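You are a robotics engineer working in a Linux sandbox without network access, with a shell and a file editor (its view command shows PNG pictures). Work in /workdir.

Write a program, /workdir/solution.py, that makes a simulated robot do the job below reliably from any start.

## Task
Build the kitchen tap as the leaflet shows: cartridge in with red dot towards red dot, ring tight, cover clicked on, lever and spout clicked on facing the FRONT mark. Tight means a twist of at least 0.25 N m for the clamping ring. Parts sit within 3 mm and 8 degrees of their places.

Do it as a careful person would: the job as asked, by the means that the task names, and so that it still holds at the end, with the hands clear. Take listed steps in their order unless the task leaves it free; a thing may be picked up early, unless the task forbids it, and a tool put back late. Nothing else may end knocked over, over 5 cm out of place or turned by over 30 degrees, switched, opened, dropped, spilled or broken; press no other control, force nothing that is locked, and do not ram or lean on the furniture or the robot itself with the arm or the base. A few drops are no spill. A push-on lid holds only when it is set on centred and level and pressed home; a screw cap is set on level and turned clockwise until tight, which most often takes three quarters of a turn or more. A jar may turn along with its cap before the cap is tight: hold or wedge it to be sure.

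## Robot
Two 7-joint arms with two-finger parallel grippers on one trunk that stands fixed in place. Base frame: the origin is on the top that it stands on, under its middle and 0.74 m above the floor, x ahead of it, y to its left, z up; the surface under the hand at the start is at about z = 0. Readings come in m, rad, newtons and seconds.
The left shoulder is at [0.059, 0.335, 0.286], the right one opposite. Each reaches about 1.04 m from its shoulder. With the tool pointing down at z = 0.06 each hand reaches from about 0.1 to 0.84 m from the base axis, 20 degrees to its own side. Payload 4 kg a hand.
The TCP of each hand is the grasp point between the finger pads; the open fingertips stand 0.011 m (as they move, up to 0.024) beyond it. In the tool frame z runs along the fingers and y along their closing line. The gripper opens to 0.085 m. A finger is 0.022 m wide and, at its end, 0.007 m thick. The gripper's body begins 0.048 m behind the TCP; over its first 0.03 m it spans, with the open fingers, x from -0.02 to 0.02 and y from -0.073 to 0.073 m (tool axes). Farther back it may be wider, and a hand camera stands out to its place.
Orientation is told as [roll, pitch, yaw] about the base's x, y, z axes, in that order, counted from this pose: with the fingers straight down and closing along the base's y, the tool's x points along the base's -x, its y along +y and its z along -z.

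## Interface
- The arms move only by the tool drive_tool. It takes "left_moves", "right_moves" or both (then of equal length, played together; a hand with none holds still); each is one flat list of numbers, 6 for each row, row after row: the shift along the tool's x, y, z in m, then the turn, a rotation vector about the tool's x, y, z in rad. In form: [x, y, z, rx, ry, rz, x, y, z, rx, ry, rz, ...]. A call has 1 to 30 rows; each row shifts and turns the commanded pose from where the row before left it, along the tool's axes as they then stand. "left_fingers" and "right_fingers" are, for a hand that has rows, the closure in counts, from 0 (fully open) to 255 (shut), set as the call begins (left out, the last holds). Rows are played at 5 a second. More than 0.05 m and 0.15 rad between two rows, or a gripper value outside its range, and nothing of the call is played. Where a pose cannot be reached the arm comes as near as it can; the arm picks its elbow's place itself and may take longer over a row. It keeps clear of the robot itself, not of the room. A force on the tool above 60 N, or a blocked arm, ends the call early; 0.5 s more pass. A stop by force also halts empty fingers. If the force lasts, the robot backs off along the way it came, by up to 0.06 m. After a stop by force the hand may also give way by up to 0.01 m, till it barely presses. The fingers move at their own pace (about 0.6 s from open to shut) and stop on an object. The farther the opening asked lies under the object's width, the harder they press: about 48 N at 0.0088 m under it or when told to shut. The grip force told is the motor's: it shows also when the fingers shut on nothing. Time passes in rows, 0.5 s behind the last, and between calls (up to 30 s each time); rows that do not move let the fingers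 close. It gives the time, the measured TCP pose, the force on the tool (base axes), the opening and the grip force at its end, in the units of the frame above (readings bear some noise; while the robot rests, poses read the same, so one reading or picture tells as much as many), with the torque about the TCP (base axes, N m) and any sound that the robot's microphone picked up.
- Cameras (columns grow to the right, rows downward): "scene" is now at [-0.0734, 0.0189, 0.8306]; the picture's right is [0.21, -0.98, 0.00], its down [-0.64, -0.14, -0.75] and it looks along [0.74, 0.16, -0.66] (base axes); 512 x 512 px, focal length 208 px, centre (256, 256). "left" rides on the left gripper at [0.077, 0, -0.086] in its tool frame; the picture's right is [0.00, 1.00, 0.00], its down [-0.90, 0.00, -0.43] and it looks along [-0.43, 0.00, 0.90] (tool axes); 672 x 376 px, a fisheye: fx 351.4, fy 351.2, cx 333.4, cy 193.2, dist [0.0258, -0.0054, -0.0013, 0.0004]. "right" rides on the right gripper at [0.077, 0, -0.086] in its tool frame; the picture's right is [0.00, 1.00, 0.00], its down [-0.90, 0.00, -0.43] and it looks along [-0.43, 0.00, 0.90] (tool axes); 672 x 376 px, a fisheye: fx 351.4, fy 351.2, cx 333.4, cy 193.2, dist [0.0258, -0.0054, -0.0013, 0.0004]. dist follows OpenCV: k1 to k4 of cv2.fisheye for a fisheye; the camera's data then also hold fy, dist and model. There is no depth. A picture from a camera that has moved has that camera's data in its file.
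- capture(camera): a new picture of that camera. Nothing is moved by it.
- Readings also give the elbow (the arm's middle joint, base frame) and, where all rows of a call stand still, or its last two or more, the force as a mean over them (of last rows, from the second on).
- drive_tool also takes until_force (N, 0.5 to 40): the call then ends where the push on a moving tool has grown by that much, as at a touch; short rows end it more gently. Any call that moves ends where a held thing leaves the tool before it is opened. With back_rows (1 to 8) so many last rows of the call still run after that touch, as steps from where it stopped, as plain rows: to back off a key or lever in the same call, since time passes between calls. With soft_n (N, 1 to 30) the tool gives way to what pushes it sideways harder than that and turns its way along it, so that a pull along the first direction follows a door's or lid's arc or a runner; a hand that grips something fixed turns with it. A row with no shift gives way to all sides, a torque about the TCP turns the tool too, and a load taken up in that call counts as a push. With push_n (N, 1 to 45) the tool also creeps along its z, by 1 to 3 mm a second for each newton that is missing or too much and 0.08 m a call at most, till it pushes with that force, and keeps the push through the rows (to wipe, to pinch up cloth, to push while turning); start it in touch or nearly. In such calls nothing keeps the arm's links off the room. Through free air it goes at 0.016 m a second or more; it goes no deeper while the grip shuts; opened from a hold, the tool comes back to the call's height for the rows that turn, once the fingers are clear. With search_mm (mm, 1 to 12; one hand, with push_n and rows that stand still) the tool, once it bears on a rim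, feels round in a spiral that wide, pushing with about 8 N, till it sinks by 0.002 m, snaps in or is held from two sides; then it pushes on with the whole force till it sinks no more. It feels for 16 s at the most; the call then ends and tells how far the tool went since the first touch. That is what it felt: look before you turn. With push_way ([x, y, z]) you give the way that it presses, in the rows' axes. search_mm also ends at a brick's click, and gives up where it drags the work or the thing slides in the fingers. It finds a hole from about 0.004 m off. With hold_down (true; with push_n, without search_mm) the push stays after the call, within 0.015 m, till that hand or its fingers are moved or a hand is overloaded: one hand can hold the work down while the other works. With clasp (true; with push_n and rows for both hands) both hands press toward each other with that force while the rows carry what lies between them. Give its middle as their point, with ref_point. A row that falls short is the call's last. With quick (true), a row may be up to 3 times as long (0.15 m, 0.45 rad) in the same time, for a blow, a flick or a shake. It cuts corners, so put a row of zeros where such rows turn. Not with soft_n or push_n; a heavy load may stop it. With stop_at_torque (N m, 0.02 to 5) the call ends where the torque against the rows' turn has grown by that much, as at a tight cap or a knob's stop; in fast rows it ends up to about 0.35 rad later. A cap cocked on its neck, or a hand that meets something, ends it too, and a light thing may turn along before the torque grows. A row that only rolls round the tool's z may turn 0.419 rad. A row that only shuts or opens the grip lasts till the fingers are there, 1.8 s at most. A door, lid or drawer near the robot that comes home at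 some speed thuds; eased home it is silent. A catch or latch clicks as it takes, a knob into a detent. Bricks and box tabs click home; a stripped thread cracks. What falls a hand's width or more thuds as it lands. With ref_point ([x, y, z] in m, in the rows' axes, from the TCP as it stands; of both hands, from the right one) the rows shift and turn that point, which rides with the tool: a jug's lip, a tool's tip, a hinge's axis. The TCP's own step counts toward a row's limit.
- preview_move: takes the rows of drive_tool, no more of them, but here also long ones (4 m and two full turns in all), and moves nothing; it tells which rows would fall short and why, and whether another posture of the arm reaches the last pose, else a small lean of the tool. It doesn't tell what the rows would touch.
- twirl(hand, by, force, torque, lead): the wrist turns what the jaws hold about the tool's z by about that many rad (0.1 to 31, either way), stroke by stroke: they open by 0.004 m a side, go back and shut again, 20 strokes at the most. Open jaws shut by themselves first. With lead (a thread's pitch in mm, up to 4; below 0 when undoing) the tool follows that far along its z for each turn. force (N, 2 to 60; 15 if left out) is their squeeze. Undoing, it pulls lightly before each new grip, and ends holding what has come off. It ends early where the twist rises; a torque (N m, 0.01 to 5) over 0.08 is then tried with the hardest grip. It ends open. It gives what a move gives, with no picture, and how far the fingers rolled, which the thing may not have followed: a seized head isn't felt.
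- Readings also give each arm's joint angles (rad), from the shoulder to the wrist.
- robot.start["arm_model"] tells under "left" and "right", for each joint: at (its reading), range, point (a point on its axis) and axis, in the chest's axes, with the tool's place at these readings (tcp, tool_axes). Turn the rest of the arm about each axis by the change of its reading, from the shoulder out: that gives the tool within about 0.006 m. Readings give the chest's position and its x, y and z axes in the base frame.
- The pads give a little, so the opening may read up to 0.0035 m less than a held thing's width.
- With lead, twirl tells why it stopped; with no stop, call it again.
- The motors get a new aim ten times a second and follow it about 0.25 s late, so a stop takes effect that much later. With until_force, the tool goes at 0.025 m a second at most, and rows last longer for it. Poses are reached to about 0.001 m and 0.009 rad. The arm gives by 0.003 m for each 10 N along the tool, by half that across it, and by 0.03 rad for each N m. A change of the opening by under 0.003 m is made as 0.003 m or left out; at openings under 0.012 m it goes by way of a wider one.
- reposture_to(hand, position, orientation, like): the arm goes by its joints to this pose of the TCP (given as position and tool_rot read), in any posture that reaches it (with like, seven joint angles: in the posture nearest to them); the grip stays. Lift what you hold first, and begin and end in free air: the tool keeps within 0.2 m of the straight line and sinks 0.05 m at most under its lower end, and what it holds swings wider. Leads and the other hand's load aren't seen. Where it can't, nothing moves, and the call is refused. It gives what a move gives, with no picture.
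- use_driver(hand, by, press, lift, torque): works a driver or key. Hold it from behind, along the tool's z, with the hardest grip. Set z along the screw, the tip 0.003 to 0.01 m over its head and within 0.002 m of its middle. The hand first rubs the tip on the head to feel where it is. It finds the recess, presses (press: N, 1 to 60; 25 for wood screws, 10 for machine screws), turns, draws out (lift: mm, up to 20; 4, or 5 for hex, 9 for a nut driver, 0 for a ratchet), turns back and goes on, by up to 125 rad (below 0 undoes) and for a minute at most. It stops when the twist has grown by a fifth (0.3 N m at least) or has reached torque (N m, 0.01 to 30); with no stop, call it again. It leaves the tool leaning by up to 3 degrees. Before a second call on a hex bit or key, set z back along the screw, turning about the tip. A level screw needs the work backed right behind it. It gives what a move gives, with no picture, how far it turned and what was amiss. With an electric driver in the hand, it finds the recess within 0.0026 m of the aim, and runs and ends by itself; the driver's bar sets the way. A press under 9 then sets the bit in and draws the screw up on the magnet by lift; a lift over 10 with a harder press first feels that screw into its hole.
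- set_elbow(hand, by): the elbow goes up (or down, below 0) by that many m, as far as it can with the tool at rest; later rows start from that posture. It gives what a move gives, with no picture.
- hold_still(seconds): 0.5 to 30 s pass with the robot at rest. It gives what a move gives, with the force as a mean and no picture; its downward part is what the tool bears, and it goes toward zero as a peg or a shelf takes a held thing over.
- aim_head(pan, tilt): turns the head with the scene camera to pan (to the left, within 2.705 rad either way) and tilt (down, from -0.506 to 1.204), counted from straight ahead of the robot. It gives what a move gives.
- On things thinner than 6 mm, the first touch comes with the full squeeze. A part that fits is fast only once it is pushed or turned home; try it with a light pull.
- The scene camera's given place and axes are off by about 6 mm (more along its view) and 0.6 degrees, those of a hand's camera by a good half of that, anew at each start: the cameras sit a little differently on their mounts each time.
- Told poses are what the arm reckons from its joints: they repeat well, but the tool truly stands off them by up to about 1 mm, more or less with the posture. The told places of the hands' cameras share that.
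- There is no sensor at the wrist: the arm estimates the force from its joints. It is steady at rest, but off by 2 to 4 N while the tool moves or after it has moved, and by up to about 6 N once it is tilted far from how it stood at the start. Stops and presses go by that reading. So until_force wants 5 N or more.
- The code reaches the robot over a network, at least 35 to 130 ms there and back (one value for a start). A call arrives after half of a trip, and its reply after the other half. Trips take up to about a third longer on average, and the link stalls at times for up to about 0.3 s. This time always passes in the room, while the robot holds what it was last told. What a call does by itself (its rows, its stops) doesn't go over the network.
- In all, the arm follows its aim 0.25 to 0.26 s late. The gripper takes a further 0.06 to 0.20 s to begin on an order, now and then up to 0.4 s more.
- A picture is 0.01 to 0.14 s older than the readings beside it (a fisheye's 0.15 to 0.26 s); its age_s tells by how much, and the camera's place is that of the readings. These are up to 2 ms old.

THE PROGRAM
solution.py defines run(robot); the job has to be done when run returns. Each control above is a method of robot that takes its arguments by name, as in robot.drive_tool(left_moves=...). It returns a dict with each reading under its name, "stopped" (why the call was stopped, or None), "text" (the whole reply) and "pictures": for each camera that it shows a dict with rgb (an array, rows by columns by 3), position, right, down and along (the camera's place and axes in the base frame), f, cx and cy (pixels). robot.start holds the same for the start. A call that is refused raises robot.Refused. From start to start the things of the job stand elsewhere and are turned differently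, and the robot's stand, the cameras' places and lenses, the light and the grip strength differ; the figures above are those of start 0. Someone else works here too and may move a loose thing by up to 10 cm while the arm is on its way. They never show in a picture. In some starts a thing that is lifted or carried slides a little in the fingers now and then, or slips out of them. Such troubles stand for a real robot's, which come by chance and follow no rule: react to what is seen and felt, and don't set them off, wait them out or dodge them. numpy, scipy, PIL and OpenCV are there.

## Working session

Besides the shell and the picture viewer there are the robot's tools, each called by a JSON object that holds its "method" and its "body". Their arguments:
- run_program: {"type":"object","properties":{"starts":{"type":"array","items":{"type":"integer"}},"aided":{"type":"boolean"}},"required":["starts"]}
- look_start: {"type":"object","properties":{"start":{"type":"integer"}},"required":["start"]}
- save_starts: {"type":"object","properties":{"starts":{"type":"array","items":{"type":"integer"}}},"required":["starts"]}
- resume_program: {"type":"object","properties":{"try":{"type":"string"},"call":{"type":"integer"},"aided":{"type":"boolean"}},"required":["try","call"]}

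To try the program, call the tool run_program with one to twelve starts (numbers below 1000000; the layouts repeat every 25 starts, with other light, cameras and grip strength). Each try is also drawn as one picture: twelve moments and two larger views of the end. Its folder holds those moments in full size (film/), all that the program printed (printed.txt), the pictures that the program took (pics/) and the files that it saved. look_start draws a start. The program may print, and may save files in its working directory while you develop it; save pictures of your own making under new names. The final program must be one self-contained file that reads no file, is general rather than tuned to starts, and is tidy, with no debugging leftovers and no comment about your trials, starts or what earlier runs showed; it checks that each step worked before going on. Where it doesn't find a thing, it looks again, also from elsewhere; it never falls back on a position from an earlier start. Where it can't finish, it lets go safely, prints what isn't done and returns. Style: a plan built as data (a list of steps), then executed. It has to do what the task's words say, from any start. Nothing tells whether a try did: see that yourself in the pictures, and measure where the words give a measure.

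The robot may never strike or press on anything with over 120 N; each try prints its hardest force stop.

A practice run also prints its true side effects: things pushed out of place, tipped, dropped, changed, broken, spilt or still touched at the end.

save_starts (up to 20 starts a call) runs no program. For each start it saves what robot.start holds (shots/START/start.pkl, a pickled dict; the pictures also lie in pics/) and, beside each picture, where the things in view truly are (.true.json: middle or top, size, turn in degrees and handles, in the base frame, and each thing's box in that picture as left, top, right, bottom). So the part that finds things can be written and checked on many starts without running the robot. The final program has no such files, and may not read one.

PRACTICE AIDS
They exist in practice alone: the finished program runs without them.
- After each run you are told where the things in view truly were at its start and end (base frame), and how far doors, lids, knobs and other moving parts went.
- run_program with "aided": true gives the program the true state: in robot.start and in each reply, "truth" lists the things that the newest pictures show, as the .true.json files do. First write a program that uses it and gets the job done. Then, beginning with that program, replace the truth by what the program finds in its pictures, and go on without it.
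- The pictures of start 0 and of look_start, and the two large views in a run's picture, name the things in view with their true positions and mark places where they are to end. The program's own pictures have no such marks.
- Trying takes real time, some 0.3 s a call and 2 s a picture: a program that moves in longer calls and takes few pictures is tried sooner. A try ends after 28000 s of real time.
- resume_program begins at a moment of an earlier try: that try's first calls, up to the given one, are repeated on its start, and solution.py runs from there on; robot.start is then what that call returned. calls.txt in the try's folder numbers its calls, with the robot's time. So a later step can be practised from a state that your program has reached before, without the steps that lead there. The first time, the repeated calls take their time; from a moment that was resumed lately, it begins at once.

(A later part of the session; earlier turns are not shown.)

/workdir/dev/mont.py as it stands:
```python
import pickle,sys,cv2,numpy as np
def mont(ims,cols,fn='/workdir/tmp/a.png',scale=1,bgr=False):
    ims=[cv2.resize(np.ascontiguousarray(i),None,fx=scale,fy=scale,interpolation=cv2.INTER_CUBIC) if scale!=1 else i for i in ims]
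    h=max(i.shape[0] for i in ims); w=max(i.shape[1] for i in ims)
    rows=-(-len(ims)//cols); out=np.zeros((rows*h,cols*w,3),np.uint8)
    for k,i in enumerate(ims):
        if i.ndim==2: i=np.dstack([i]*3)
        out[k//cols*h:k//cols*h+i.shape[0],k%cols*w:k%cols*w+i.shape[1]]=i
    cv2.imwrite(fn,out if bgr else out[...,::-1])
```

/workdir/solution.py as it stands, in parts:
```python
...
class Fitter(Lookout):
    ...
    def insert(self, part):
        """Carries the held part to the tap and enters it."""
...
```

```bash
cd /workdir && md5sum solution.py dev/solution_053.py runs/053_start435/solution.py runs/054_start459/solution.py
python - <<'E'
import numpy as np
D={447:(.497,-.052,-46,.548,-.076,.52,-.103,-46,.435,-.048,-44),448:(.483,-.023,-52,.531,-.051,.5,-.075,-52,.421,-.012,-51),
449:(.47,.014,124,.424,.046,.456,.068,124,.532,-.002,124),450:(.54,.008,6,.59,.034,.594,-.004,6,.496,-.039,6),
451:(.462,.017,-58,.507,-.017,.474,-.037,-58,.401,.036,-59),452:(.492,-.009,36,.522,.037,.545,.006,36,.478,-.072,36),
453:(.468,.001,43,.493,.051,.519,.022,43,.462,-.063,43),454:(.5,-.008,64,.505,.048,.54,.03,64,.517,-.07,64),
455:(.469,.031,-50,.518,.004,.488,-.021,-51,.406,.04,-50),456:(.441,.07,133,.391,.095,.42,.121,132,.505,.063,132),
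457:(.419,.071,-133,.398,.019,.37,.046,-133,.421,.136,-134),459:(.523,-.009,132,.474,.016,.503,.042,131,.587,-.017,132)}
for n,d in D.items():
    a=np.radians(d[2]); R=np.array([[np.cos(a),np.sin(a)],[-np.sin(a),np.cos(a)]]); f=lambda p,q:np.linalg.norm(R@(np.array(p)-d[:2])-q)*1e3
    print(n,f'cover {f(d[3:5],(.052,.02)):.1f} mm | lever {f(d[5:7],(.052,.02-.0385)):.1f} mm {d[7]-d[2]:+d} deg | spout {f(d[8:10],(-.048,.02-.062)):.1f} mm {d[10]-d[2]:+d} deg')
E
grep -H Setback runs/05[34]_start*/printed.txt | sed 's#runs/##;s#/printed.txt##'; grep -l "NOT done" runs/05[34]_start*/printed.txt
python - <<'E'
import glob,sys,cv2
sys.path.insert(0,'/workdir/dev')
from mont import mont
caps=[l.split() for l in open('/workdir/runs/054_start457/calls.txt') if 'capture' in l]
pics=sorted((f for f in glob.glob('/workdir/runs/054_start457/pics/*.png')),key=lambda s:int(s.split('/')[-1].split('_')[0]))[3:]
ims=[]
for c,p in zip(caps,pics):
    if 135<int(c[0])<200:
        im=cv2.imread(p); cv2.putText(im,f"457 call {c[0]} {p.split('/')[-1][:-4]}",(5,20),0,.6,(0,255,255),2); ims.append(im)
ims=ims[:9]
for n in (448,450,455):
    p=sorted(glob.glob(f'/workdir/runs/054_start{n}/pics/*.png'),key=lambda s:int(s.split('/')[-1].split('_')[0]))[-1]
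    im=cv2.imread(p); cv2.putText(im,f"{n} last picture",(5,20),0,.6,(0,255,255),2); ims.append(im)
mont(ims,3,bgr=True)
E
```

```text
664979b1fe185f3186ea272c55ba5fd3  solution.py
664979b1fe185f3186ea272c55ba5fd3  dev/solution_053.py
664979b1fe185f3186ea272c55ba5fd3  runs/053_start435/solution.py
664979b1fe185f3186ea272c55ba5fd3  runs/054_start459/solution.py
447 cover 0.7 mm | lever 0.8 mm +0 deg | spout 2.1 mm +2 deg
448 cover 0.7 mm | lever 0.6 mm +0 deg | spout 1.2 mm +1 deg
449 cover 0.3 mm | lever 0.6 mm +0 deg | spout 0.5 mm +0 deg
450 cover 0.8 mm | lever 1.0 mm +0 deg | spout 0.7 mm +0 deg
451 cover 0.7 mm | lever 0.2 mm +0 deg | spout 0.6 mm -1 deg
452 cover 0.8 mm | lever 0.6 mm +0 deg | spout 0.8 mm +0 deg
453 cover 0.6 mm | lever 1.0 mm +0 deg | spout 0.7 mm +0 deg
454 cover 0.5 mm | lever 0.9 mm +0 deg | spout 0.5 mm +0 deg
455 cover 0.3 mm | lever 0.4 mm -1 deg | spout 0.8 mm +0 deg
456 cover 0.6 mm | lever 1.0 mm -1 deg | spout 0.8 mm -1 deg
457 cover 0.4 mm | lever 0.4 mm +0 deg | spout 1.3 mm -1 deg
459 cover 0.7 mm | lever 1.0 mm -1 deg | spout 0.8 mm +0 deg
053_start438:Setback: the cartridge slipped out of the fingers
053_start442:Setback: the hand met something on its way to the lever
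054_start448:Setback: the cover slipped out of the fingers
054_start448:Setback: the cover slipped out of the fingers
054_start448:Setback: the lever slipped out of the fingers
054_start450:Setback: the lever slipped out of the fingers
054_start450:Setback: the lever slipped out of the fingers
054_start450:Setback: the lever slipped out of the fingers
054_start451:Setback: the spout slipped out of the fingers
054_start455:Setback: the clamping ring slipped out of the fingers
054_start455:Setback: the cover slipped out of the fingers
054_start455:Setback: the cover slipped out of the fingers
054_start457:Setback: the hand met something on its way to the clamping ring
```

View /workdir/tmp/a.png

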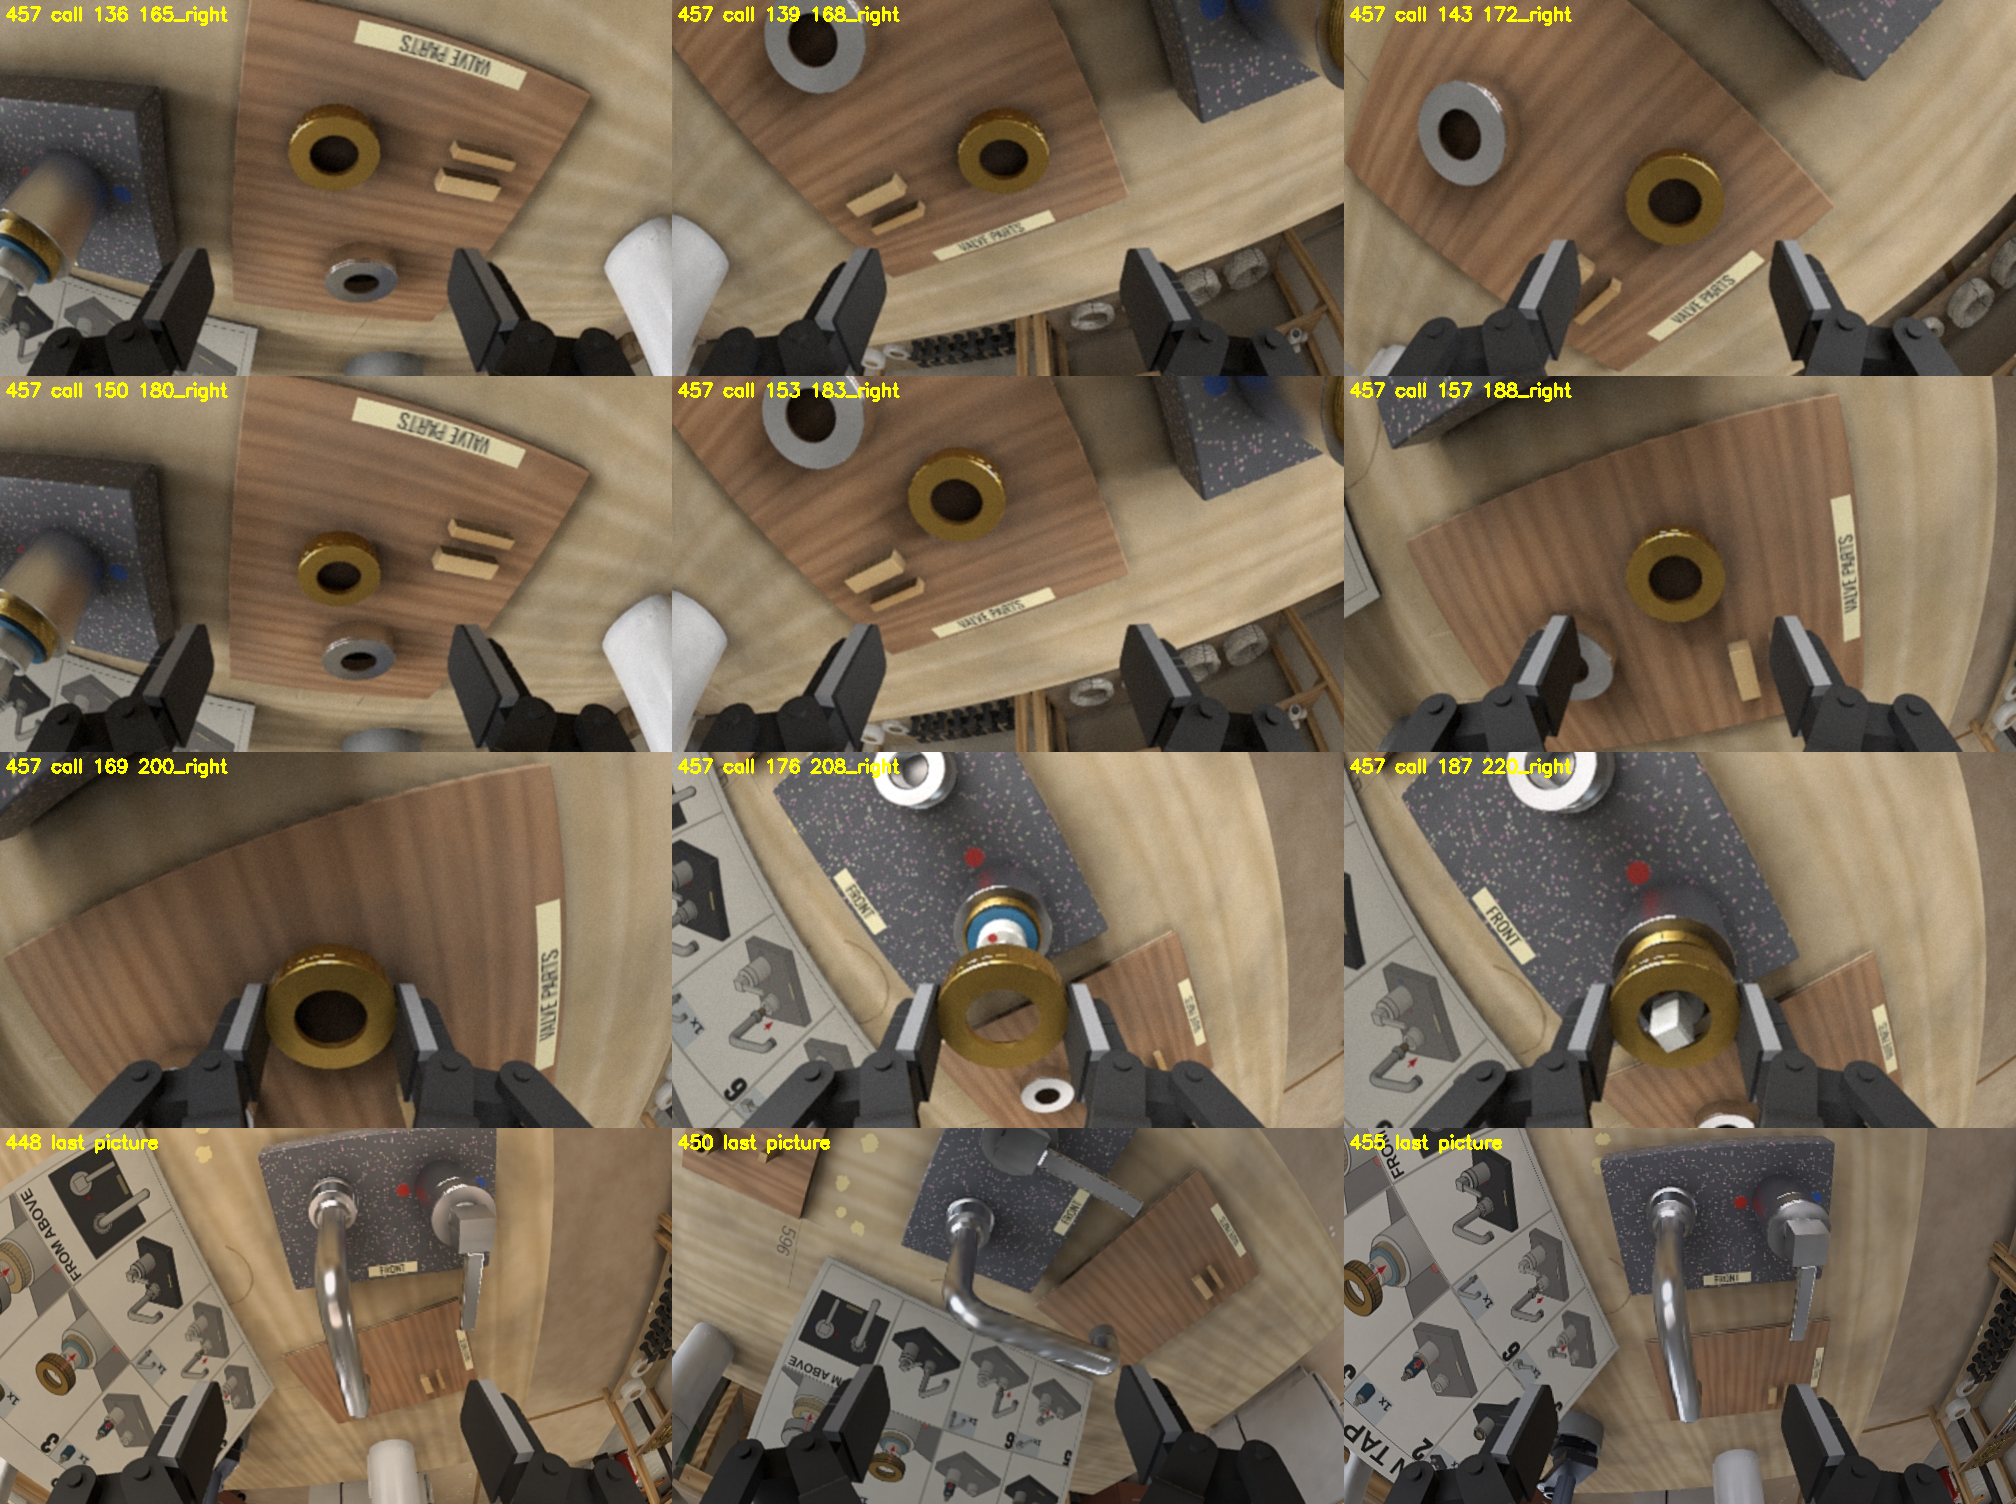

